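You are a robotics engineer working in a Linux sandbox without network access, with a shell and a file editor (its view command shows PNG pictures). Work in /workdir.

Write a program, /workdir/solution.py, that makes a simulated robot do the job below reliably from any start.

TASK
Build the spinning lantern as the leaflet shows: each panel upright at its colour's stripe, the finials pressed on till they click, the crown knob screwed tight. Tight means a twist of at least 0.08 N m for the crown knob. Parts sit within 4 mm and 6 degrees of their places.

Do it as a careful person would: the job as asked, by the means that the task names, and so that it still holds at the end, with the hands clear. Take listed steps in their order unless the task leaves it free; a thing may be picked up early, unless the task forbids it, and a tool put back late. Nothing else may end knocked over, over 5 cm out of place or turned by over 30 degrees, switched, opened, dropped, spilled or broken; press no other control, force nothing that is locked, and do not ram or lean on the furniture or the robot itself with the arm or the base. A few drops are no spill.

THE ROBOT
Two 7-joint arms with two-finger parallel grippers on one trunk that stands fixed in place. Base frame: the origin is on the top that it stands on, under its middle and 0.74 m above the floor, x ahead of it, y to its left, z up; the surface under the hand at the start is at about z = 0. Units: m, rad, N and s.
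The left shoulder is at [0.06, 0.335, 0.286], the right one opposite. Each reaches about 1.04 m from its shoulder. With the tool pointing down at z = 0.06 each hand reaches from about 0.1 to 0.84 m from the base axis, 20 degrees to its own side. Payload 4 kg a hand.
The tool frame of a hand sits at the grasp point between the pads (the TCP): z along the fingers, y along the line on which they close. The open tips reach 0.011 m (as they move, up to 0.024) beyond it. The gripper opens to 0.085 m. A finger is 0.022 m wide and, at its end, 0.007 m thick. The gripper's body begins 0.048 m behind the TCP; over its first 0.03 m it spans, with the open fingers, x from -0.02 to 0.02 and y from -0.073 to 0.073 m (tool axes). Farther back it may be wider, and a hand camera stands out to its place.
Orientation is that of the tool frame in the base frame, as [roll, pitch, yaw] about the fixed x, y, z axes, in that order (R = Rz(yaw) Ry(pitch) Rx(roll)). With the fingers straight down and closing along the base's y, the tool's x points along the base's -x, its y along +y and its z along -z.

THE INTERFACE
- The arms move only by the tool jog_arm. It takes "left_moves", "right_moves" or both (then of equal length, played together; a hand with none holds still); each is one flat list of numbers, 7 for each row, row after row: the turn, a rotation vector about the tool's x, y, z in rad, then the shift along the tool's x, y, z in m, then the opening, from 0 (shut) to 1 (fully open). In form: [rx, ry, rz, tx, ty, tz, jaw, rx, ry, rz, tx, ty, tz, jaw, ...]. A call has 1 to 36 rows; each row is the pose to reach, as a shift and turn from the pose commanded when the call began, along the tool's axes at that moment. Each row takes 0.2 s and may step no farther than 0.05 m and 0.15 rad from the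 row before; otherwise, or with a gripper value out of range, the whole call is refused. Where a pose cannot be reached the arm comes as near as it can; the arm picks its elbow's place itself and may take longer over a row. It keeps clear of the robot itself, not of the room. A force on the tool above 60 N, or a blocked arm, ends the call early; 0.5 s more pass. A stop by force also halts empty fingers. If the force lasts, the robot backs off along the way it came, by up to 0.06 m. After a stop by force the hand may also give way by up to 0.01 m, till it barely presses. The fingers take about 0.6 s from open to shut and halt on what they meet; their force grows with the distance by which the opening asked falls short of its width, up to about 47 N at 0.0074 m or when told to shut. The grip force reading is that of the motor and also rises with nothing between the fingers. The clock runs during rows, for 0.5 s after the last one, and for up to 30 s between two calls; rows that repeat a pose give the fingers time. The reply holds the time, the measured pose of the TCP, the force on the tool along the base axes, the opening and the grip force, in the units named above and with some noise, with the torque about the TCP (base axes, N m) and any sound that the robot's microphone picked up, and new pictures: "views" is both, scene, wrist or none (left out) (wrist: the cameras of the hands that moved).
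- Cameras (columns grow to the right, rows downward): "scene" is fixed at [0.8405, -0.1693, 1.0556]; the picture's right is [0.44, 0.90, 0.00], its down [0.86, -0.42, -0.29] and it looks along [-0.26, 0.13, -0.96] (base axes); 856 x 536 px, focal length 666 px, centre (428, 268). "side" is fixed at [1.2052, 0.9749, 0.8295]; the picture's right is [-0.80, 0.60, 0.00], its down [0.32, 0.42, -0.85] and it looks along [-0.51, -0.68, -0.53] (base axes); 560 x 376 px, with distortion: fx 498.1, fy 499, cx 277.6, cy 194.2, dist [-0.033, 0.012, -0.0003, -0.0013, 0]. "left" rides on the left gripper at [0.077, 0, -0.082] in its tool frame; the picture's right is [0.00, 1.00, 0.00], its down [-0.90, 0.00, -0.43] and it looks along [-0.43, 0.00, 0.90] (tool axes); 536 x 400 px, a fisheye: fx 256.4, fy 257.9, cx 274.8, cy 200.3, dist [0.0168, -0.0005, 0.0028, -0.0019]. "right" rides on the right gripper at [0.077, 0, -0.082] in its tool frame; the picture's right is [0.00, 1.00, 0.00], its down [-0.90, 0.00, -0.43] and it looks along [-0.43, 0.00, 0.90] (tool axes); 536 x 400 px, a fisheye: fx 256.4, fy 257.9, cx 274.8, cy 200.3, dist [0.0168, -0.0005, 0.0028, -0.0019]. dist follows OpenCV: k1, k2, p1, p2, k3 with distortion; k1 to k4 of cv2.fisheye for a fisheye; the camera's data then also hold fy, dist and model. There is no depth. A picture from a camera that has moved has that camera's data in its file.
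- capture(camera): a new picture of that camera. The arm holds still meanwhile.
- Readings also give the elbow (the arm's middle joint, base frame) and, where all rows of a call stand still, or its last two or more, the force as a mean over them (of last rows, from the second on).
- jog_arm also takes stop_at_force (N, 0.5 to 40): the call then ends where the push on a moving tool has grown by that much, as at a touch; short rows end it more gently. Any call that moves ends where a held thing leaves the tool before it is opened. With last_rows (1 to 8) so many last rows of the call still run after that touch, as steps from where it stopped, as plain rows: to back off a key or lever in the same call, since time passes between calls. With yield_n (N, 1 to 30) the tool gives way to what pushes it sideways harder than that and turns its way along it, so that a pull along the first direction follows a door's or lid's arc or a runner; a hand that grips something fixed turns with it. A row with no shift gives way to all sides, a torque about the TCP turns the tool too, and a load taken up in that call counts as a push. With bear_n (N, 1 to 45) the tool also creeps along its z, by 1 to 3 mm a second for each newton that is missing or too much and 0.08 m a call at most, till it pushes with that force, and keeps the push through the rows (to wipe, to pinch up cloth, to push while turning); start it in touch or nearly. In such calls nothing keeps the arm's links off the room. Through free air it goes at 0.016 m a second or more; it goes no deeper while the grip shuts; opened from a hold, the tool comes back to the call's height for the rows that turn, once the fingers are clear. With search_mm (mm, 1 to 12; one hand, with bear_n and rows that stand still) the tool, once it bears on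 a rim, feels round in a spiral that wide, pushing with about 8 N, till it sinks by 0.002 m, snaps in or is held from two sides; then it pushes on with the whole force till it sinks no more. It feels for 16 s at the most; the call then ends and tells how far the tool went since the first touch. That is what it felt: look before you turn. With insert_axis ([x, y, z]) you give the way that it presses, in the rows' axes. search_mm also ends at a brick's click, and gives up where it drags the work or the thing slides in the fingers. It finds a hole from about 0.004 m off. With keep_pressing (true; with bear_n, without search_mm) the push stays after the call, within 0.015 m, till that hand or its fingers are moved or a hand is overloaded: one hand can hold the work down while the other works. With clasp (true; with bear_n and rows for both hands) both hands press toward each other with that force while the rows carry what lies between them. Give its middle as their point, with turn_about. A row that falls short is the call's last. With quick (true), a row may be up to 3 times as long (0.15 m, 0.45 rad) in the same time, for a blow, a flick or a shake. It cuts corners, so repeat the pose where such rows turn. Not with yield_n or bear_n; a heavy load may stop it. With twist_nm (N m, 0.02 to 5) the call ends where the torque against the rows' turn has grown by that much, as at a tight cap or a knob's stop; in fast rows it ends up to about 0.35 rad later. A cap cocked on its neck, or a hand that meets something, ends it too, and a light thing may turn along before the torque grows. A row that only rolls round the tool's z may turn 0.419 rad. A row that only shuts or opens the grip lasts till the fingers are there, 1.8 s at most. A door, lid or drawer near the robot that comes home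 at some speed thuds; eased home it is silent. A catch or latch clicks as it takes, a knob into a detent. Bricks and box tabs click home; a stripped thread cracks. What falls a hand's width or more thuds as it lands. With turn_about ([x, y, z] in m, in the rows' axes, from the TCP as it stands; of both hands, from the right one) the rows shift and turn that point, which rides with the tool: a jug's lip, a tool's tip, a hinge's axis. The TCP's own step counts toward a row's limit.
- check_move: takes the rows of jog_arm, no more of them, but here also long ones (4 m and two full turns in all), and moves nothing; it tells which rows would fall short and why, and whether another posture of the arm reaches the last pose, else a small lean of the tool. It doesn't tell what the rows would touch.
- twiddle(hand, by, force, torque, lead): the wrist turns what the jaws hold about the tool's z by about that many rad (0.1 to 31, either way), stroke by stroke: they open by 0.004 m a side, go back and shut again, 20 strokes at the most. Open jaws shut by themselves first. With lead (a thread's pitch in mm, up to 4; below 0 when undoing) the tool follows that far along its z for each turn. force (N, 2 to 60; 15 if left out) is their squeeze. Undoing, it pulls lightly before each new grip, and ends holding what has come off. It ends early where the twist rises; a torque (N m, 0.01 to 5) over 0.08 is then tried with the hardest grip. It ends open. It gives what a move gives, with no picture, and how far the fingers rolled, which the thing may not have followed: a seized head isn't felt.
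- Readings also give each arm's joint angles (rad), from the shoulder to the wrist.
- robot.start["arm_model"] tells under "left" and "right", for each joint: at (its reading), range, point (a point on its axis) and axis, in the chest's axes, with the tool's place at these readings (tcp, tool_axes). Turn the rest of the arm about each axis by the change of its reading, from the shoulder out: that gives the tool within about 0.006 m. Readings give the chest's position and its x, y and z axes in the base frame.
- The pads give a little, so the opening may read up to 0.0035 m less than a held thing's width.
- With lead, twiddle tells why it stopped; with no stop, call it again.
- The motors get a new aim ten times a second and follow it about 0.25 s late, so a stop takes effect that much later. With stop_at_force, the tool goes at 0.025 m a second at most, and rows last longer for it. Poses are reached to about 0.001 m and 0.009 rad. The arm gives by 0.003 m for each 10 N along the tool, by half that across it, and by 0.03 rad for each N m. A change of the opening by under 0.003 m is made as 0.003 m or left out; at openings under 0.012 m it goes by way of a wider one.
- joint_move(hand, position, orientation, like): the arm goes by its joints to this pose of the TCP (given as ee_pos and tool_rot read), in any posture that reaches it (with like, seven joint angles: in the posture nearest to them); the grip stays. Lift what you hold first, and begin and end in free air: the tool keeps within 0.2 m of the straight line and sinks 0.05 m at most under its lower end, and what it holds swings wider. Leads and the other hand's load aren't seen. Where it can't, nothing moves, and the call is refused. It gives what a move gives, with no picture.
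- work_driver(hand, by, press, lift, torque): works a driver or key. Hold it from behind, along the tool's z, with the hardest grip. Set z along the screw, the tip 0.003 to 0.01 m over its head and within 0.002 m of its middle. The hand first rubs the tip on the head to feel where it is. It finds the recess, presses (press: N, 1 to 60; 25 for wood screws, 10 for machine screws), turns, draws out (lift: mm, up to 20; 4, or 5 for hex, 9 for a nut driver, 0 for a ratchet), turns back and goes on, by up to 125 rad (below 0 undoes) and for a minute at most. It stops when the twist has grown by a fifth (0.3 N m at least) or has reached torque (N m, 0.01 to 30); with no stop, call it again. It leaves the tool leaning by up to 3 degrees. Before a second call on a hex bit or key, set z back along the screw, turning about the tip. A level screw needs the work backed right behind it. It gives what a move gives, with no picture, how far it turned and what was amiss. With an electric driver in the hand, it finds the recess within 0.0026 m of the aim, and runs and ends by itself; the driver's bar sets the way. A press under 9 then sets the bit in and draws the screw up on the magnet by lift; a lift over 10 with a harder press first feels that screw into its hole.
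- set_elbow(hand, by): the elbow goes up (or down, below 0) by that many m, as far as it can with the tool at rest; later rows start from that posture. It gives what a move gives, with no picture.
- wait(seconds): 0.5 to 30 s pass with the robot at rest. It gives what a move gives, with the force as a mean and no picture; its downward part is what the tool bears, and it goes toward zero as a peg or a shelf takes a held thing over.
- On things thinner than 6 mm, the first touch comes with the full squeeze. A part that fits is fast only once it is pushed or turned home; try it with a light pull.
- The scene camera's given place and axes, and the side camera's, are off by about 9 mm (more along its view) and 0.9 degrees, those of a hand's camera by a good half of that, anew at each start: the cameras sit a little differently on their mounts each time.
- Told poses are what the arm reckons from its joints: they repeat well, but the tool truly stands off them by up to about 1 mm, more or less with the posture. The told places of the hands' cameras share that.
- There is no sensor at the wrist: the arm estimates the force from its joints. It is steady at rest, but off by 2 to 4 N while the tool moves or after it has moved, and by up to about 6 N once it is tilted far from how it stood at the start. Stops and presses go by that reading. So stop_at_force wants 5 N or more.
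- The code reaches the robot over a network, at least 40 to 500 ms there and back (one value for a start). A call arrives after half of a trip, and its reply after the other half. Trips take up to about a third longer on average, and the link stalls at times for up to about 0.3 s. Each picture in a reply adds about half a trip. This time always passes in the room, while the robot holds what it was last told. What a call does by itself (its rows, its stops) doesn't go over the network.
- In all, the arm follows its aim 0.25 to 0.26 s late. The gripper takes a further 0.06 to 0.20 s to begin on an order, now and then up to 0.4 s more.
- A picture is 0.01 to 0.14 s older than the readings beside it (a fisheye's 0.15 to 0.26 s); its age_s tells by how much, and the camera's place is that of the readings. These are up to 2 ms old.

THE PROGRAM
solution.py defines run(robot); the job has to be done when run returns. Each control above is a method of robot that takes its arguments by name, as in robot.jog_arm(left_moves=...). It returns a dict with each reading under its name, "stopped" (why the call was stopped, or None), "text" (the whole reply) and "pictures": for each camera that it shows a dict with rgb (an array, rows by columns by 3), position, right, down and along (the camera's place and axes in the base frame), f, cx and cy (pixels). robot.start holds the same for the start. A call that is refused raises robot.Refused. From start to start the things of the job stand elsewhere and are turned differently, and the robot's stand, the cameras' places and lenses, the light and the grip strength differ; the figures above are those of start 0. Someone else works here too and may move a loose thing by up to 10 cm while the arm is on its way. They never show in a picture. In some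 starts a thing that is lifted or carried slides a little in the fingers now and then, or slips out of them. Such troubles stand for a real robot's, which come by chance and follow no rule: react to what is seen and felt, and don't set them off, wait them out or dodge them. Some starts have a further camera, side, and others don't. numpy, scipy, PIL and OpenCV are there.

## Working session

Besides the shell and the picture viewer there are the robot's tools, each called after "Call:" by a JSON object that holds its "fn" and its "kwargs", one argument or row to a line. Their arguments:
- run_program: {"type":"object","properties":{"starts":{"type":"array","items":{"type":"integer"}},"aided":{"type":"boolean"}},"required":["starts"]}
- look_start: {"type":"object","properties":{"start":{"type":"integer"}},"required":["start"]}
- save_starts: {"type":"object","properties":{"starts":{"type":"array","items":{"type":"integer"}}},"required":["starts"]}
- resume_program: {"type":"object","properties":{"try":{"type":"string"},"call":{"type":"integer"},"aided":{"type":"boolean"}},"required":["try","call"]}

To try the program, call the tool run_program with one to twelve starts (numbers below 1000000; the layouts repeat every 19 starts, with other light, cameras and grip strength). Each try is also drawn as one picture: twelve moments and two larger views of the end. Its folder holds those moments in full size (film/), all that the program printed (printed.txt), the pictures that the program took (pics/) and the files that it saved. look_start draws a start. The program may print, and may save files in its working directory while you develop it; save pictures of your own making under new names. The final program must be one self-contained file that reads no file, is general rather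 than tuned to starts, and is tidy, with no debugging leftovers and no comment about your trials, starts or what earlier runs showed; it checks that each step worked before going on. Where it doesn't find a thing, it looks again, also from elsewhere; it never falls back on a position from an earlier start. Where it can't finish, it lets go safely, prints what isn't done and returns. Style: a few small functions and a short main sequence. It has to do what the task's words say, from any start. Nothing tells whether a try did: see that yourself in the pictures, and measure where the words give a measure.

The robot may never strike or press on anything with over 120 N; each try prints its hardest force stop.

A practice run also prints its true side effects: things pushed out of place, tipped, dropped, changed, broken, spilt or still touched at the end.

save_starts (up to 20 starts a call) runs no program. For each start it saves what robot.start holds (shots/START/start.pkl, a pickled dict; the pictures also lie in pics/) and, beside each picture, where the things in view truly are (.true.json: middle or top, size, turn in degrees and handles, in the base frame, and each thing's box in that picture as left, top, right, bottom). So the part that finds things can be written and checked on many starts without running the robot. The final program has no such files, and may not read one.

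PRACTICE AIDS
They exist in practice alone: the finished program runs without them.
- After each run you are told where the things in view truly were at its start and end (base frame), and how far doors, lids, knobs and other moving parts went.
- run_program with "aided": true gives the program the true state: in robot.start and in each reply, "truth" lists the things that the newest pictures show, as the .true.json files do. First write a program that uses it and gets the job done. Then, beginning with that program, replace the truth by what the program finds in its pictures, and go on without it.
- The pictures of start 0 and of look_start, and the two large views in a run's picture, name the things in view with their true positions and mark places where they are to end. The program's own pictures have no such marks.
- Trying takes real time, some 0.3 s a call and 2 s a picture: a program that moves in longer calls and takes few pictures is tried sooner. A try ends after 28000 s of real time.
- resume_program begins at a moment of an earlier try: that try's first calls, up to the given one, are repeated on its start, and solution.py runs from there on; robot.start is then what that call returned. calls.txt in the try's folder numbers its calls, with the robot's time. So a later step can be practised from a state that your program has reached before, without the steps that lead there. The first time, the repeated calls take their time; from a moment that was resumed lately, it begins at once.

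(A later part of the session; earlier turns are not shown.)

```bash
cd /workdir; ls; ls src dev runs | head -100; wc -l src/*.py
```

```text
__pycache__
dev
pics
runs
shots
solution.py
src
start0
dev:
base0.py
build.sh
cal.pkl
collect.py
corr0.pkl
dbg.py
dv.py
ld.py
mont.py
resume.sh
show.py
v0.py

runs:
002_start0
003_start0
004_start0
005_start1
005_start2
005_start3
006_start10
006_start11
006_start12
006_start13
006_start14
006_start15
006_start4
006_start5
006_start6
006_start7
006_start8
006_start9
007_start0
007_start14
007_start7
008_start20
008_start21
008_start22
008_start23
008_start24
008_start25
008_start27
008_start28
008_start29
008_start30
008_start31
008_start32

src:
a_geom.py
b_parts.py
c_vision.py
c_zfind.py
d_arm.py
e_bench.py
f_plan.py
g_job.py
  131 src/a_geom.py
   67 src/b_parts.py
  163 src/c_vision.py
  103 src/c_zfind.py
  121 src/d_arm.py
  166 src/e_bench.py
  105 src/f_plan.py
  281 src/g_job.py
 1137 total
```

```bash
cd /workdir; cat src/a_geom.py src/b_parts.py
```

```text
"""Builds the spinning lantern, step by step as its leaflet shows.

Every part is a few convex solids. Their outlines are fitted to the hand cameras' pictures, which
gives each part's pose where it lies, in the fingers and on the lantern.
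"""
import cv2
import numpy as np
from scipy.optimize import least_squares
from scipy.spatial import ConvexHull
from scipy.spatial.transform import Rotation

MM = 0.001
DEG = np.pi / 180
UP = np.array([0.0, 0.0, 1.0])


# ---------------------------------------------------------------- poses (4 x 4 matrices)

def unit(v):
    return v / (np.linalg.norm(v, axis=-1, keepdims=True) + 1e-12)


def shift(x=0.0, y=0.0, z=0.0):
    pose = np.eye(4)
    pose[:3, 3] = x, y, z
    return pose


def turn(x=0.0, y=0.0, z=0.0):
    pose = np.eye(4)
    pose[:3, :3] = Rotation.from_rotvec([x, y, z]).as_matrix()
    return pose


def from_six(six):
    return shift(*six[:3]) @ turn(*six[3:])


def to_six(pose):
    return np.r_[pose[:3, 3], Rotation.from_matrix(pose[:3, :3]).as_rotvec()]


def inv(pose):
    return np.linalg.inv(pose)


def apply(pose, points):
    return np.asarray(points) @ pose[:3, :3].T + pose[:3, 3]


def yaw_of(pose):
    return np.arctan2(pose[1, 0] - pose[0, 1], pose[0, 0] + pose[1, 1])


def tilt_of(pose):
    return np.arccos(np.clip(pose[2, 2], -1, 1))


def wrap(angle, period=2 * np.pi):
    return (angle + period / 2) % period - period / 2


# ---------------------------------------------------------------- convex solids

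class Solid:
    """A convex piece of one tint. Without a tint it only hides what is behind it."""

    def __init__(self, points, tint):
        self.points, self.tint = np.asarray(points, float), tint
        self.planes = np.unique(ConvexHull(self.points).equations.round(7), axis=0)

    def spans(self, height):
        return self.points[:, 2].min() <= height <= self.points[:, 2].max()

    def distance(self, points):
        """How far the points are outside, at least."""
        return (points @ self.planes[:, :3].T + self.planes[:, 3]).max(-1)

    def entry(self, eye, rays):
        """How far each ray goes till it enters the solid (infinite if it misses)."""
        speed = rays @ self.planes[:, :3].T
        reach = -(self.planes[:, :3] @ eye + self.planes[:, 3]) / np.where(np.abs(speed) < 1e-9, 1e-9, speed)
        first = np.where(speed <= -1e-9, reach, -np.inf).max(1)
        last = np.where(speed > -1e-9, reach, np.inf).min(1)
        return np.where((first <= last) & (last > 0), first, np.inf)

    def rim(self, eye, spacing):
        """Points on the outline as seen from the eye, with the direction out of it."""
        rays = self.points - eye
        ahead = unit(rays.mean(0))
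        across = np.linalg.svd(ahead[None])[2][1:]
        flat = rays @ across.T / np.maximum(rays @ ahead, 1e-3)[:, None]
        order = cv2.convexHull(flat.astype(np.float32), returnPoints=False).ravel()
        loop = self.points[np.r_[order, order[0]]]
        steps = np.linalg.norm(np.diff(unit(loop - eye), axis=0), axis=1) + 1e-9
        along = np.r_[0, np.cumsum(steps)]
        at = np.linspace(0, along[-1], max(12, int(along[-1] / spacing)), endpoint=False) + 1e-6
        side = np.searchsorted(along, at) - 1
        edge = loop[side + 1] - loop[side]
        points = loop[side] + edge * ((at - along[side]) / steps[side])[:, None]
        out = unit(np.cross(points - eye, edge))
        return points, out * np.sign(-out @ ahead)[:, None]


def block(tint, x, y, z, pose=np.eye(4)):
    """A box between the given limits, in mm."""
    return Solid(apply(pose, np.array(np.meshgrid(x, y, z)).reshape(3, -1).T * MM), tint)


def lathe(tint, *profile, at=(0, 0)):
    """A turned solid from (radius, height) pairs, in mm."""
    ring = np.exp(2j * np.pi * np.arange(32) / 32)
    points = [np.c_[at[0] + r * ring.real, at[1] + r * ring.imag, np.full(32, z)] for r, z in profile]
    return Solid(np.vstack(points) * MM, tint)


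def disc(tint, radius, low, high, at=(0, 0)):
    return lathe(tint, (radius, low), (radius, high), at=at)



def skin(solids, spacing=5 * MM):
    """Points strewn over the solids' faces."""
    points = []
    for solid in solids:
        for face in solid.points[ConvexHull(solid.points).simplices]:
            count = int(np.ptp(face, axis=0).max() / spacing) + 1
            shares = np.array([(a, b, count - a - b) for a in range(count + 1) for b in range(count + 1 - a)]) / count
            points.append(shares @ face)
    points = np.vstack(points)
    return points[np.unique((points / spacing).round(), axis=0, return_index=True)[1]]


# ---------------------------------------------------------------- the parts (sizes in mm, origin under the middle)

class Part:
    """A kind of part.

    slices are the heights at which it is searched for and period the turn after which it looks the same (0 if it is round).
    It is gripped across width with the finger tips at the height tips. rack is the height at which it waits in a rack,
    if it does, and lean how far it may be tilted where it waits.
    """

    def __init__(self, name, solids, slices, width=0, tips=0, period=0, rack=None, lean=1):
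        self.name, self.solids, self.slices = name, solids, np.array(slices) * MM
        self.width, self.tips, self.period, self.lean = width * MM, tips * MM, period * DEG, lean
        self.racked, self.level = rack is not None, (5 if rack is None else rack) * MM
        self.bulk = Solid(np.vstack([solid.points for solid in solids]), None)
        self.size = np.ptp(self.bulk.points, axis=0)
        self.skin = skin(solids)


QUARTERS = [turn(z=k * np.pi / 2) for k in range(4)]
STRIPES = dict(zip(("yellow", "green", "blue", "red"), QUARTERS))
CORNERS = [(55, 55), (-55, 55), (-55, -55), (55, -55)]


def panel(tint):
    faces = [block(kind, x, (-40.5, 40.5), z, side) for side in QUARTERS[::2] for kind, x, z in ((tint, (1.5, 1.55), (7, 99)), (None, (1.5, 2.2), (0, 24)))]
    solids = [block(None, (-1.5, 1.5), (-49, 49), (0, 104.95)), block(tint, (-1.5, 1.5), (-49, 49), (104.95, 105))] + faces
    return Part(tint + " panel", solids, [30, 85, 95, 104.98], width=3, tips=85, period=180, rack=8, lean=2)


PLINTH = Part("plinth", [block(None, (-78, 78), (-78, 78), (0, 25.9))] + [block(tint, (61, 75), (-42, 42), (25.9, 26), side) for tint, side in STRIPES.items()],
              [25.95], period=360, rack=0, lean=0.01)
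LIGHT = Part("tea light", [disc("white", 15, 0, 21.5), lathe("gold", (2, 21.5), (3.3, 26), (0.5, 34))], [8, 20], width=30, tips=10, lean=12)
SPINDLE = Part("spindle", [disc("steel", 5, 0, 59), disc("white", 8, 59, 62), lathe("steel", (2.5, 62), (2.5, 115), (1, 119))],
               [61], width=5, tips=68, rack=8, lean=2)
DRUM = Part("drum", [disc("white", 28.2, 0, 39.9), disc("dark", 26, 39.9, 39.95), disc("bright", 6.8, 39.95, 40), disc("dark", 3, 40, 40.05)],
            [20, 39.92], width=56, tips=22, lean=5)
VANE = Part("vane wheel", [disc("gold", 35.4, 0, 6.7), disc(None, 8, 0, 20.5), disc("dark", 2.9, 20.5, 20.55)], [4], width=16, tips=10, lean=3)
POST = Part("post", [block(None, (-5, 5), (-5, 5), (0, 16)), block("red", (-9, 9), (-9, 9), (16, 126.4)), lathe("gold", (3.4, 126.4), (3.4, 138.9), (1.8, 142.5))],
            [30, 75, 120, 135], width=18, tips=102, period=90, rack=10)
PANELS = {tint: panel(tint) for tint in ("blue", "green", "yellow", "red")}
ROOF = Part("roof frame", [disc("red", 12, 0, 20), disc("gold", 3, 20, 30)] + [disc("red", 11.5, 0, 6, at=corner) for corner in CORNERS]
            + [block("red", x, y, (0, 6), side) for side in QUARTERS for x, y in (((49.2, 60.8), (-55, 55)), ((0, 55), (-3.5, 3.5)))],
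            [4], width=24, tips=9, period=90, lean=4)
FINIAL = Part("finial", [lathe("gold", (8, 0), (8, 13.8), (0.7, 22))], [7], width=16, tips=3)
KNOB = Part("crown knob", [disc("gold", 12.8, 0, 15), lathe("gold", (6, 15), (10.8, 25.5), (0.7, 37.5))], [10], width=25.6, tips=3)
KIT = {POST: 4, ROOF: 1, DRUM: 1, VANE: 1, **dict.fromkeys(PANELS.values(), 1), LIGHT: 2, SPINDLE: 1, KNOB: 1, FINIAL: 4}

# The hand without its fingers, in the tool frame.
HAND = [block(None, (-31, 31), (-43, 43), (-100, -63)), disc(None, 39, -150, -90), disc(None, 48, -360, -150),
        block(None, (-62, -30), (-22, 22), (-118, -68)), block(None, (30, 96), (-18, 18), (-112, -76)), block(None, (30, 92), (-46, 46), (-200, -135))]


def finger_reach(gap):
    """How far the finger tips stand beyond the TCP; they swing forward as they close."""
    return 57.15 * MM * np.sqrt(1 - ((gap / 2 - 5 * MM) / (57.15 * MM)) ** 2) - 32.6 * MM


def fingers(gap):
    """Both fingers with their links, in the tool frame."""
    tip, pad = finger_reach(gap) / MM, gap / 2 / MM
    sections = ([(11, pad, pad + 7, tip), (11, pad, pad + 14, tip - 38)],
                [(14, pad + 1, pad + 22, tip - 35), (19.5, pad + 1, pad + 30, tip - 50), (19.5, 7, 63 + 0.25 * pad, -75)])
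    return [Solid(apply(side, np.array([(x, y, z) for half, *ys, z in section for x in (-half, half) for y in ys]) * MM), None)
            for side in QUARTERS[::2] for section in sections]
```

```bash
cd /workdir; cat src/c_vision.py src/c_zfind.py
```

```text
# ---------------------------------------------------------------- pictures

GAMMA = 2.2
BLUR = 0.15  # pixels by which all edges of a picture may seem to lie farther in or out


def tint_score(tint, rgb):
    """How much of a tint the colours have; it steps down across an outline of that tint."""
    r, g, b = np.moveaxis(rgb + 12.0, -1, 0)
    if tint == "red":
        return (r - g) / (r + g)
    if tint == "green":
        return (2 * g - r - b) / (2 * g + r + b) * 1.5
    if tint == "blue":
        return (2 * b - r - g) / (2 * b + r + g)
    if tint == "yellow":
        return (np.minimum(r, g) - b) / 255
    if tint == "gold":
        return (np.minimum(r, g) - b) / (np.minimum(r, g) + b)
    if tint == "white":
        least = np.minimum(np.minimum(r, g), b)
        return 0.6 * least / np.maximum(np.maximum(r, g), b) + 0.3 * np.log(least / 255)
    return np.log((r + g + b) / 765) / (2 if tint == "bright" else -2)


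class View:
    """A picture with its camera's pose and lens."""

    def __init__(self, picture, pose):
        self.rgb, self.pose = picture["rgb"].astype(np.float32), pose
        self.focal = np.array([picture["f"], picture.get("fy", picture["f"])])
        self.centre = np.array([picture["cx"], picture["cy"]])
        self.fisheye = picture["dist"] if picture.get("model") == "fisheye" else None
        self.blockers, self.likeness = [], {}

    def project(self, points):
        local = (points - self.pose[:3, 3]) @ self.pose[:3, :3]
        if self.fisheye is None:
            return local[..., :2] / local[..., 2:] * self.focal + self.centre
        off = np.hypot(local[..., 0], local[..., 1]) + 1e-12
        angle = np.arctan2(off, local[..., 2]).clip(0, 1.45)
        bent = angle * np.polyval(np.r_[self.fisheye[::-1], 1], angle ** 2)
        return local[..., :2] * (bent / off)[..., None] * self.focal + self.centre

    def shows(self, pixels, margin=3):
        height, width = self.rgb.shape[:2]
        inside = np.all((pixels > margin) & (pixels < [width - margin, height - margin]), axis=-1)
        if self.fisheye is not None:
            inside &= np.linalg.norm(pixels - self.centre, axis=-1) < 0.49 * width - margin
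        return inside

    def colours(self, pixels):
        pixels = pixels.astype(np.float32)
        return cv2.remap(self.rgb, pixels[..., 0], pixels[..., 1], cv2.INTER_CUBIC, borderMode=cv2.BORDER_REPLICATE).clip(0, 255)


def outline(view, solids, pose):
    """The visible outline of a part: points in its own frame, their tints and their normals in the picture."""
    eye = apply(inv(pose), view.pose[:3, 3])
    pixel = 1 / view.focal[0]
    rims = [(solid, *solid.rim(eye, 2.5 * pixel)) for solid in solids if solid.tint]
    owner = np.concatenate([[solids.index(solid)] * len(points) for solid, points, _ in rims])
    points, out = (np.vstack([rim[k] for rim in rims]) for k in (1, 2))
    palette = np.array([solid.tint or "" for solid in solids])
    tints = palette[owner]
    rays, depth = unit(points - eye), np.linalg.norm(points - eye, axis=1)
    outer = rays + 2 * pixel * out
    others = owner != np.arange(len(solids))[:, None]
    hidden = np.array([solid.entry(eye, rays) for solid in solids]) < depth - 0.4 * MM
    beside = np.where(others, [solid.entry(eye, outer) - 1e-7 * k for k, solid in enumerate(solids)], np.inf)
    crowded = (beside < depth - 2 * MM) & [solid.distance(points) > 0.2 * MM for solid in solids]
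    alike = np.isfinite(beside.min(0)) & (palette[beside.argmin(0)] == tints)
    keep = ~(np.any(others & (hidden | crowded), axis=0) | alike)
    for blockers, where in view.blockers:
        local = inv(where) @ pose
        for solid in blockers:
            for probe in (rays - 2 * pixel * out, outer):
                keep &= solid.entry(apply(local, eye), probe @ local[:3, :3].T) > depth + 2 * MM
    pixels = view.project(apply(pose, points))
    ahead = view.project(apply(pose, points + 0.1 * MM * np.cross(rays, out))) - pixels
    normals = unit(ahead[:, ::-1] * [1, -1])
    normals *= np.sign(np.sum(normals * (view.project(apply(pose, points + 0.1 * MM * out)) - pixels), 1))[:, None]
    keep &= view.shows(pixels)
    return points[keep], tints[keep], pixels[keep], normals[keep]


def find_edges(view, tints, pixels, normals, reach):
    """For each outline pixel, the offset along its normal to the best edge of its tint, and that edge's weight."""
    offsets = np.arange(-reach - 2.5, reach + 2.75, 0.5)
    line = pixels[:, None] + offsets[:, None] * normals[:, None]
    sideways = normals[:, None, ::-1] * [1, -1]
    colours = sum(view.colours(line + k * sideways) for k in (-1, 0, 1)) / 3
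    scores = np.zeros(colours.shape[:2])
    for tint in set(tints):
        scores[tints == tint] = tint_score(tint, colours[tints == tint])
    contrast = scores[:, :-6] - scores[:, 6:]
    contrast[tints == "steel"] = np.abs(contrast[tints == "steel"])
    light = 255 * (colours / 255) ** GAMMA
    step = unit(light[:, :-6] - light[:, 6:])[:, 2:-2]
    rise = light[:, 2:-4] - light[:, 4:-2]
    before, slope, after = (np.sum(rise[:, 2 + k:rise.shape[1] - 2 + k] * step, -1) for k in (-1, 0, 1))
    sharp = np.linalg.norm(colours[:, 4:-6] - colours[:, 6:-4], axis=-1)
    peak = (slope >= before) & (slope >= after) & (slope > 0)
    weight = np.clip(contrast[:, 2:-2] / 0.12, 0, 1) * np.clip(sharp / 8, 0, 1) * peak
    merit = weight * np.sqrt(np.clip(contrast[:, 2:-2], 0, 0.4)) / (1 + (offsets[5:-5] / reach) ** 2)
    best = np.arange(len(pixels)), merit.argmax(1)
    fine = 0.25 * (after - before)[best] / np.maximum((2 * slope - before - after)[best], 1e-6)
    return offsets[5:-5][best[1]] + fine.clip(-0.25, 0.25), weight[best]


class Fit:
    """A fitted pose, and the share of the outline that the pictures bear out."""

    def __init__(self, pose, support, count):
        self.pose, self.support, self.count = pose, support, count


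def settle(views, solids, arrange, freedoms, reaches):
    """Finds the x, kept near 0, for which the outline at the pose arrange(x) lies on the pictures' edges."""
    x = np.zeros(freedoms)
    for reach in reaches:
        found = []
        for view in views:
            points, tints, pixels, normals = outline(view, solids, arrange(x))
            if len(points):
                offsets, weights = find_edges(view, tints, pixels, normals, reach)
                found.append((view, points, normals, pixels + offsets[:, None] * normals, weights))
        if not found:
            return Fit(arrange(x), 0.0, 0)

        def misfit(pose):
            return np.concatenate([np.sum((v.project(apply(pose, p)) - goal) * n, 1) for v, p, n, goal, _ in found])

        weights = np.concatenate([f[4] for f in found])
        errors = misfit(arrange(x))
        slopes = np.array([misfit(arrange(x + 0.01 * axis)) - errors for axis in np.eye(freedoms)]).T / 0.01
        slopes, step = np.c_[slopes, np.full(len(errors), BLUR)], np.zeros(freedoms + 1)
        for scale in np.geomspace(reach, max(0.15 * reach, 0.4), 6):
            trust = weights / (1 + ((errors + slopes @ step) / scale) ** 2) ** 2 / max(1, 0.25 * reach) ** 2
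            step = -np.linalg.solve(slopes.T * trust @ slopes + np.eye(freedoms + 1), slopes.T @ (trust * errors) + np.r_[x, 0])
        x += step[:-1]
    return Fit(arrange(x), float(np.mean(weights / (1 + misfit(arrange(x)) ** 4))), len(weights))


def fit(views, solids, start, slack, reaches=(8, 5, 3, 2, 2), frame=None):
    """Fits a part's pose. slack tells how free it is along (mm) and about (degrees) the axes of frame, by default its own."""
    frame = start if frame is None else frame
    scale, local = np.asarray(slack) * np.repeat([MM, DEG], 3), inv(frame) @ start
    return settle(views, solids, lambda x: frame @ from_six(x * scale) @ local, 6, reaches)


def fit_camera(views, plinth):
    """Fits the plinth together with the camera's seat on the hand that took the views; gives both."""
    scale = np.r_[4 * MM, 4 * MM, 6 * MM, 0.6 * DEG, 0.6 * DEG, 0.6 * DEG, 10 * MM, 10 * MM, 5 * DEG]

    def arrange(x):
        x = x * scale
        for view in views:
            view.pose = view.tool @ MOUNT @ from_six(x[:6])
        return plinth @ shift(*x[6:8]) @ turn(z=x[8])

    return settle(views, PLINTH.solids, arrange, 9, (14, 12, 8, 6, 4, 3, 2, 2)), inv(views[0].tool) @ views[0].pose


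# ---------------------------------------------------------------- searching

TABLE = np.array([[0.36, -0.56], [0.76, 0.64]])
CELL = 2 * MM
LIKENESS = {"red": (0.2, 0.4), "green": (0.2, 0.35), "blue": (0.1, 0.3), "yellow": (0.17, 0.32), "gold": (0.2, 0.4),
            "white": (0.25, 0.45), "dark": (0.3, 0.55)}


class Thing:
    """A part, where it is, and the views that showed it there."""

    def __init__(self, part, pose, views=()):
        self.part, self.pose, self.views = part, pose, list(views)

    @property
    def middle(self):
        return apply(self.pose, (0, 0, 0.45 * self.part.size[2]))

    @property
    def skin(self):
        return apply(self.pose, self.part.skin)

    def covers(self, point):
        return self.part.bulk.distance(apply(inv(self.pose), point)) < 5 * MM


def around(point, radius):
    return np.asarray(point[:2]) + [[-radius], [radius]]


def tint_map(views, tint, points):
    """How like the tint a level grid of points looks, as a mean over the views that show it."""
    total, weight = 0.0, 1e-6
    for view in views:
        if tint not in view.likeness:
            view.likeness[tint] = np.interp(tint_score(tint, view.rgb), LIKENESS[tint], (0, 1)).astype(np.float32)
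        coarse = cv2.resize(points, None, fx=0.25, fy=0.25, interpolation=cv2.INTER_AREA)
        pixels = view.project(coarse)
        trust = view.shows(pixels) / np.sum((coarse - view.pose[:3, 3]) ** 2, axis=-1)
        fine = cv2.resize(np.dstack([pixels, trust]).astype(np.float32), points.shape[1::-1])
        total = total + fine[..., 2] * cv2.remap(view.likeness[tint], fine[..., 0], fine[..., 1], cv2.INTER_LINEAR)
        weight = weight + fine[..., 2]
    return total / weight


def stencil(part, height, tint, yaw):
    """The part's cross-section in that tint, less a band round it; it sums to zero."""
    half = int(np.hypot(*part.size[:2]) / 2 / CELL) + 6
    x, y = np.mgrid[-half:half + 1, -half:half + 1] * CELL
    points = apply(turn(z=-yaw), np.dstack([x, y, np.full_like(x, height)]))
    inside = np.any([solid.distance(points) < CELL / 3 for solid in part.solids if solid.tint == tint], axis=0)
    near, far = (cv2.dilate(inside.astype(np.uint8), cv2.getStructuringElement(cv2.MORPH_ELLIPSE, (size, size))) for size in (3, 9))
    return (inside / inside.sum() - (far - near) / np.sum(far - near)).astype(np.float32)


def likely_places(views, part, zone, count):
    """Rough upright poses where the pictures look most like the part, best first."""
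    rows, columns = 4 * np.ceil((zone[1] - zone[0]) / (4 * CELL)).astype(int)
    x, y = np.mgrid[:rows, :columns] * CELL + zone[0][:, None, None]
    maps = {(height, tint): tint_map(views, tint, np.dstack([x, y, np.full_like(x, part.level + height)]))
            for height in part.slices for tint in {solid.tint for solid in part.solids if solid.tint in LIKENESS and solid.spans(height)}}
    yaws = np.arange(0, part.period or 1e-3, (10 if part is PLINTH else 5) * DEG)
    scores = np.array([np.mean([cv2.filter2D(likeness, -1, stencil(part, *key, yaw), borderType=cv2.BORDER_REPLICATE)
                                for key, likeness in maps.items()], axis=0) for yaw in yaws])
    best, places = scores.max(0), []
    while len(places) < count and best.max() > 0.05:
        cell = np.unravel_index(best.argmax(), best.shape)
        places.append(shift(x[cell], y[cell], part.level) @ turn(z=yaws[scores[:, cell[0], cell[1]].argmax()]))
        best[np.hypot(x - x[cell], y - y[cell]) < 0.7 * part.size[:2].max()] = 0
    return places


def refit(views, part, pose, reaches=(8, 5, 3, 2, 2), rise=4):
    """Fits a part that rests on something, in the nearest views that show it."""
    middle = Thing(part, pose).middle
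    views = sorted((view for view in views if view.shows(view.project(middle))), key=lambda view: np.linalg.norm(view.pose[:3, 3] - middle))
    lean = part.lean if tilt_of(pose) < 1 else 0.5
    return fit(views[:4], part.solids, pose, (6, 6, 0.05 if part.racked else rise, lean, lean, 20), reaches, shift(*middle))


def fit_at(views, part, place):
    """The best fit at a rough place; the small round parts may have toppled."""
    starts = [place]
    if part in (FINIAL, KNOB):
        starts += [place @ shift(z=part.width / 2) @ turn(z=way * DEG) @ turn(y=np.pi / 2) @ shift(z=-part.slices[0]) for way in range(0, 360, 45)]
    if part in PANELS.values():
        starts = [place @ shift(x=aside * MM) @ turn(z=yaw * DEG) for aside in (-5, 0, 5) for yaw in (-12, 0, 12)]
    best = max((refit(views, part, start, (9, 6, 4, 3)) for start in starts), key=lambda found: found.support)
    return refit(views, part, best.pose, (4, 3, 2, 2))


def search(views, part, zone, known, count=1):
    """Up to count things of a kind, none of them where a known thing is."""
    places = [place for place in likely_places(views, part, zone, count + 20) if not any(thing.covers(Thing(part, place).middle) for thing in known)]
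    things = []
    for found in sorted((fit_at(views, part, place) for place in places[:count + 4]), key=lambda found: -found.support):
        thing = Thing(part, found.pose, views)
        thing.support = found.support  #DBG
        if found.support > 0.52 and found.count > 25 and not any(other.covers(thing.middle) for other in known + things):
            things.append(thing)
    return things[:count]
```

```bash
cd /workdir; cat src/d_arm.py src/e_bench.py
```

```text
# ---------------------------------------------------------------- arms

WIDEST = 0.085
DOWN = turn(y=np.pi)
MOUNT = shift(0.077, 0, -0.0815) @ turn(y=-25.5 * DEG) @ turn(z=np.pi / 2)
UPPER_ARM, FOREARM, WRIST = 0.421, 0.314, 0.31


def hand_pose(position, yaw):
    """The fingers straight down; at yaw 0 the camera is on the robot's side."""
    return shift(*position) @ turn(z=yaw) @ DOWN


def upright(pose):
    return hand_pose(pose[:3, 3], yaw_of(pose @ DOWN))


def raised(pose, height):
    return shift(z=height) @ pose


class Arm:
    """One arm with its gripper and camera. aim is the pose that it was last told."""

    def __init__(self, robot, name):
        self.robot, self.name = robot, name
        self.side = 1 if name == "left" else -1
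        self.shoulder = np.array([0.06, 0.335 * self.side, 0.286])
        self.rest = hand_pose((0.45, 0.46 * self.side, 0.32), np.pi)
        self.camera, self.opening, self.load, self.heard = MOUNT, WIDEST, None, ""
        self.read(robot.start)
        self.aim = self.pose

    def read(self, reply):
        self.reply = reply
        axes = Rotation.from_euler("xyz", reply[self.name + "_tool_rot"])
        self.pose = shift(*reply[self.name + "_ee_pos"]) @ turn(*axes.as_rotvec())
        self.gap = reply[self.name + "_finger_gap"]
        self.force = np.array(reply[self.name + "_ft_force"])
        self.heard += str(reply.get("heard") or "")

    def posture(self, pose):
        """With the elbow up: the wrist's distance and bearing from the shoulder, its bend, and its twist from mid-travel."""
        span = apply(pose, (0, 0, -WRIST)) - self.shoulder
        stretch, bearing = np.linalg.norm(span), np.arctan2(span[1], span[0])
        slope = np.arcsin(span[2] / stretch) - np.arccos(np.clip((stretch ** 2 + FOREARM ** 2 - UPPER_ARM ** 2) / (2 * stretch * FOREARM), -1, 1))
        forearm = np.array([np.cos(bearing), np.sin(bearing), np.tan(slope)]) * np.cos(slope) @ pose[:3, :3]
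        return stretch, bearing, np.arccos(np.clip(forearm[2], -1, 1)), np.arctan2(forearm[1], forearm[0])

    def strain(self, pose):
        """0 for an easy pose, 10 and more for one at the arm's limits or with the wrist beyond the table's side."""
        stretch, _, bend, twist = self.posture(pose)
        return (np.interp(stretch, (0.35, 0.42, 0.66, 0.7, 0.722, 0.735, 0.9), (10, 0, 0, 0.3, 1.5, 10, 50))
                + np.interp(bend, (0.25, 0.5, 1.8, 1.95, 2.05), (10, 0, 0, 1, 10))
                + np.interp(abs(twist), (0, 1.6, 2.3, 2.55, 2.7), (0, 0.05, 0.25, 1, 10))
                + np.interp(abs(apply(pose, (0, 0, -WRIST))[1]), (0.5, 0.56), (0, 10)) * (self.side < 0))

    def play(self, poses, **options):
        """Runs through the poses; tells whether it stopped early."""
        rows = [np.r_[to_six(inv(self.aim) @ pose)[[3, 4, 5, 0, 1, 2]], self.opening / WIDEST] for pose in poses]
        self.read(self.robot.jog_arm(**{self.name + "_moves": np.concatenate(rows).tolist()}, **options))
        reason, miss = self.reply["stopped"], to_six(inv(poses[-1]) @ self.pose)
        stopped = bool(reason) or np.linalg.norm(miss[:3]) > 12 * MM or np.linalg.norm(miss[3:]) > 4 * DEG
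        if reason and "row's line" in reason and "bear_n" not in options:
            line = [pose for first, last in zip([self.aim] + poses, poses) for pose in self.path(first, last, 0.3 * MM)]
            self.aim = min(line, key=lambda pose: np.linalg.norm((pose - self.pose)[:3, 3]))
        else:
            self.aim = self.pose if stopped or "bear_n" in options else poses[-1]
        st(self, 'play%d %s' % (len(poses), {k: v for k, v in options.items() if k != 'insert_axis'} or ''), stopped and not reason)  #DBG
        return stopped

    def path(self, start, goal, step):
        """Poses along a straight line, with the wrist turning the way that stays within its travel."""
        change = np.subtract(self.posture(upright(goal)), self.posture(upright(start)))
        yaw = change[1] + change[3]
        lean = to_six(inv(start) @ turn(z=-yaw) @ goal)[3:]
        line = goal[:3, 3] - start[:3, 3]
        count = int(max(np.linalg.norm(line) / step, (abs(yaw) + np.linalg.norm(lean)) / 0.145)) + 1
        poses = []
        for part in np.arange(1, count + 1) / count:
            poses.append(turn(z=yaw * part) @ start @ turn(*lean * part))
            poses[-1][:3, 3] = start[:3, 3] + line * part
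        return poses

    def through(self, goals, step):
        """Poses from the aim through the goals, with a pause at each."""
        return [pose for start, goal in zip([self.aim, *goals], goals) for pose in self.path(start, goal, step) + [goal]]

    def follow(self, poses, **options):
        """Plays any number of poses; tells whether it stopped early."""
        return any(self.play(poses[first:first + 36], **options) for first in range(0, len(poses), 36))

    def move(self, *goals, step=0.045):
        """Goes through the goals in straight lines through free air; tells whether it got there."""
        stopped = self.follow(self.through(goals, step))
        error = to_six(inv(self.aim) @ self.pose)
        self.aim = self.aim @ from_six(error * (1 if np.linalg.norm(error[:3]) > 1.5 * MM else 0.3))
        return not stopped

    def feel(self, *legs, force=8):
        """Goes down through the legs, each a goal and a step for each row, till it touches; tells whether it did."""
        poses = [self.aim]
        for goal, step in legs:
            if goal[2, 3] < poses[-1][2, 3]:
                poses += self.path(poses[-1], goal, step)
        return self.follow(poses[1:], stop_at_force=force)

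    def grip(self, opening):
        self.opening = float(np.clip(opening, 0, WIDEST))
        self.play([self.aim])

    def holds(self, part):
        return -min(5 * MM, 0.6 * part.width) < self.gap - part.width < 2.5 * MM

    def snap(self):
        view = View(self.robot.capture(camera=self.name)["pictures"][self.name], self.pose @ self.camera)
        view.tool, view.blockers = self.pose, [(fingers(self.gap), self.pose)]
        keep(self, view)  #DBG
        return view


# ---------------------------------------------------------------- the bench

FIELD = np.array([[0.1, -0.7], [0.9, 0.8]])
BOARD = 8 * MM
HAND_SKIN = skin(HAND, 9 * MM)
SLOT = [block(None, (-12, 12), (-38, 38), (0, 20))]
TRAY = [block(None, (-130, 130), (-15, 15), (0, 26)), block(None, (-130, 130), (15, 229), (0, 8))]
ON_TRAY = (POST, SPINDLE, ROOF, FINIAL, KNOB)


class Trouble(Exception):
    """A step that can't be finished."""


def cells(points):
    return tuple(((points[:, :2].clip(*FIELD) - FIELD[0]) / CELL).round().astype(int).T)


def survey_poses(arm):
    near, far = (0.22, 0.44) if arm.side > 0 else (-0.12, -0.32)
    return [hand_pose((x, y, 0.22), np.pi) for x, y in ((0.64, near), (0.5, near), (0.5, far), (0.64, far))]


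def half_table(arm):
    return TABLE.clip((0, -0.05), None) if arm.side > 0 else TABLE.clip(None, (1, 0.15))


class Bench:
    """The arms and all that stands before them."""

    def __init__(self, robot):
        self.robot, self.arms = robot, [Arm(robot, "right"), Arm(robot, "left")]
        self.plinth, self.tray, self.loose, self.built = None, None, [], []
        # The leaflet leans back from the near edge of the work.
        x = np.arange(FIELD[0, 0], FIELD[1, 0] + CELL, CELL)
        self.ground = np.tile(np.interp(x, (0.27, 0.405), (0.28, 0))[:, None], cells(FIELD)[1][1] + 1).astype(np.float32)

    def add_fixture(self, solids, pose):
        points = apply(pose, skin(solids, CELL / 2))
        np.maximum.at(self.ground, cells(points), points[:, 2])

    def relief(self, margin, without=None):
        """The height of everything over each spot, widened by the margin."""
        heights = self.ground.copy()
        for thing in self.loose + self.built:
            if thing is not without:
                np.maximum.at(heights, cells(thing.skin), thing.skin[:, 2])
        size = 2 * round(margin / CELL) + 1
        return cv2.dilate(heights, cv2.getStructuringElement(cv2.MORPH_ELLIPSE, (size, size)))

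    def way(self, arm, goal):
        """Corners up, across and down to the goal, or to as near over it as is safe.

        Half way the hand straightens and draws in if the direct way strains the arm."""
        relief = self.relief(14 * MM)
        body = np.vstack([HAND_SKIN, skin(fingers(arm.gap)), skin(fingers(arm.opening))] + ([arm.load.skin] if arm.load else []))

        def safe_level(poses):
            return 14 * MM + max(pose[2, 3] + np.max(relief[cells(points)] - points[:, 2]) for pose in poses for points in [apply(pose, body)])

        goal = raised(goal, max(0, safe_level([goal]) - goal[2, 3]))
        direct = arm.path(arm.aim, goal, 0.015)
        middle = upright(direct[len(direct) // 2])
        inward = unit(arm.shoulder - middle[:3, 3]) * (1, 1, 0)
        ways = []
        for vias in ([], [middle], [shift(*inward * 0.05) @ middle]):
            level = safe_level([arm.aim] + arm.through([*vias, goal], 0.015))
            start, *others = [raised(pose, max(0, level - pose[2, 3])) for pose in (arm.aim, *vias, goal)]
            ways.append([start] * int(level > arm.aim[2, 3]) + others + [goal] * int(level > goal[2, 3]))
        return min(ways, key=lambda corners: max(0.8, *map(arm.strain, arm.through(corners, 0.03))) + 0.1 * len(corners))

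    def travel(self, arm, goal):
        """Takes a hand to the goal, once the other one is out of the way."""
        for other in self.arms:
            if other is not arm and goal is not arm.rest and np.linalg.norm((other.aim - other.rest)[:3, 3]) > 0.02:
                self.travel(other, other.rest)
        for _ in range(3):
            if arm.move(*self.way(arm, goal)) or (arm.load and not arm.holds(arm.load.part)):
                return
            arm.move(raised(arm.aim, 0.02))
        raise Trouble(f"the {arm.name} arm's way is blocked")

    def look_from(self, arm, poses):
        views = []
        for pose in poses:
            self.travel(arm, pose)
            views.append(arm.snap())
        return views

    def calibrate(self, arm, seed):
        """Looks at the plinth from all round and at the arm's side of the table; fits the plinth and the hand camera's seat."""
        ring = [hand_pose(seed[:3, 3] + (0, 0, height), yaw * DEG * arm.side) @ shift(x=-back)
                for yaw, height, back in ((25, 0.26, 0), (100, 0.22, 0.02), (180, 0.2, 0.04), (265, 0.22, 0.02))]
        views = self.look_from(arm, ring[:3])
        arm.move(raised(ring[2], -0.09))
        views.append(arm.snap())
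        arm.move(ring[2])
        views += self.look_from(arm, ring[3:])
        start = likely_places(views, PLINTH, around(seed[:3, 3], 0.14), 1)
        views += self.look_from(arm, survey_poses(arm))
        found, arm.camera = fit_camera(views, start[0])
        log('calibrated', arm.name, s6(found.pose), found.support, s6(inv(MOUNT) @ arm.camera))  #DBG
        self.plinth = Thing(PLINTH, found.pose)
        return views

    def survey(self):
        """Finds the plinth and the loose parts."""
        picture = self.robot.start["pictures"]["scene"]
        camera = np.vstack([np.array([picture[key] for key in ("right", "down", "along", "position")]).T, (0, 0, 0, 1)])
        seed = likely_places([View(picture, camera)], PLINTH, TABLE, 1)[0]
        for arm in self.arms:
            arm.move(raised(arm.aim, max(0, 0.3 - arm.aim[2, 3])), hand_pose((0.47, 0.4 * arm.side, 0.3), 60 * DEG * arm.side))
        self.arms[1].rest, rest = self.arms[1].aim, self.arms[1].rest
        views = {self.arms[0]: self.calibrate(self.arms[0], seed)}
        self.arms[1].rest = rest
        views[self.arms[1]] = self.calibrate(self.arms[1], seed)
        self.built = [self.plinth]
        for part in KIT:
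            for arm in self.arms_for(part):
                self.note(part, views[arm], half_table(arm))
        self.add_racks()

    def arms_for(self, part):
        return self.arms[::-1] if part in ON_TRAY else self.arms

    def add_racks(self):
        """The panels stand in slots, and the posts in a row along the edge of a tray."""
        for thing in self.loose:
            if thing.part in PANELS.values():
                self.add_fixture(SLOT, thing.pose)
        row = np.array([thing.pose[:2, 3] for thing in self.loose if thing.part in (POST, SPINDLE)])
        if len(row) > 2:
            along = np.linalg.svd(row - row.mean(0))[2][0]
            self.tray = shift(*(row.min(0) + row.max(0)) / 2) @ turn(z=np.arctan(along[1] / along[0]))
            self.add_fixture(TRAY, self.tray)

    def missing(self, part):
        return KIT[part] - sum(thing.part is part for thing in self.loose + self.built)

    def note(self, part, views, zone):
        """Adds the missing parts of a kind that the views show in the zone."""
        if self.missing(part):
            for thing in search(views, part, zone, self.loose + self.built, self.missing(part)):
                log('found', part.name, s6(thing.pose), round(thing.support, 2))  #DBG
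                thing.pose = rested(part, thing.pose)
                self.loose.append(thing)

    def look_for(self, part, point=None):
        """Searches for missing parts of a kind: round a point, if there is one, and then all over the table."""
        before = self.missing(part)
        if point is not None:
            spots = [np.r_[point[:2] + step, 0.19].clip((0.47, -0.42, 0), (0.66, 0.5, 1)) for step in ((-0.06, -0.05), (-0.06, 0.05), (0.02, 0))]
            views = self.look_from(self.arms[int(point[1] > 0)], [hand_pose(spot, np.pi) for spot in spots])
            self.note(part, views, around(point, 0.15).clip(*TABLE))
        for arm in self.arms_for(part):
            if self.missing(part) == before:
                self.note(part, self.look_from(arm, survey_poses(arm)), half_table(arm))


def rested(part, pose):
    """The pose, set down on the table or on a board if it is nearly there."""
    lowest = apply(pose, part.bulk.points)[:, 2].min()
    error = lowest - (BOARD if lowest > BOARD / 2 else 0)
    return pose if part.racked or abs(error) > 3 * MM else raised(pose, -error)
```

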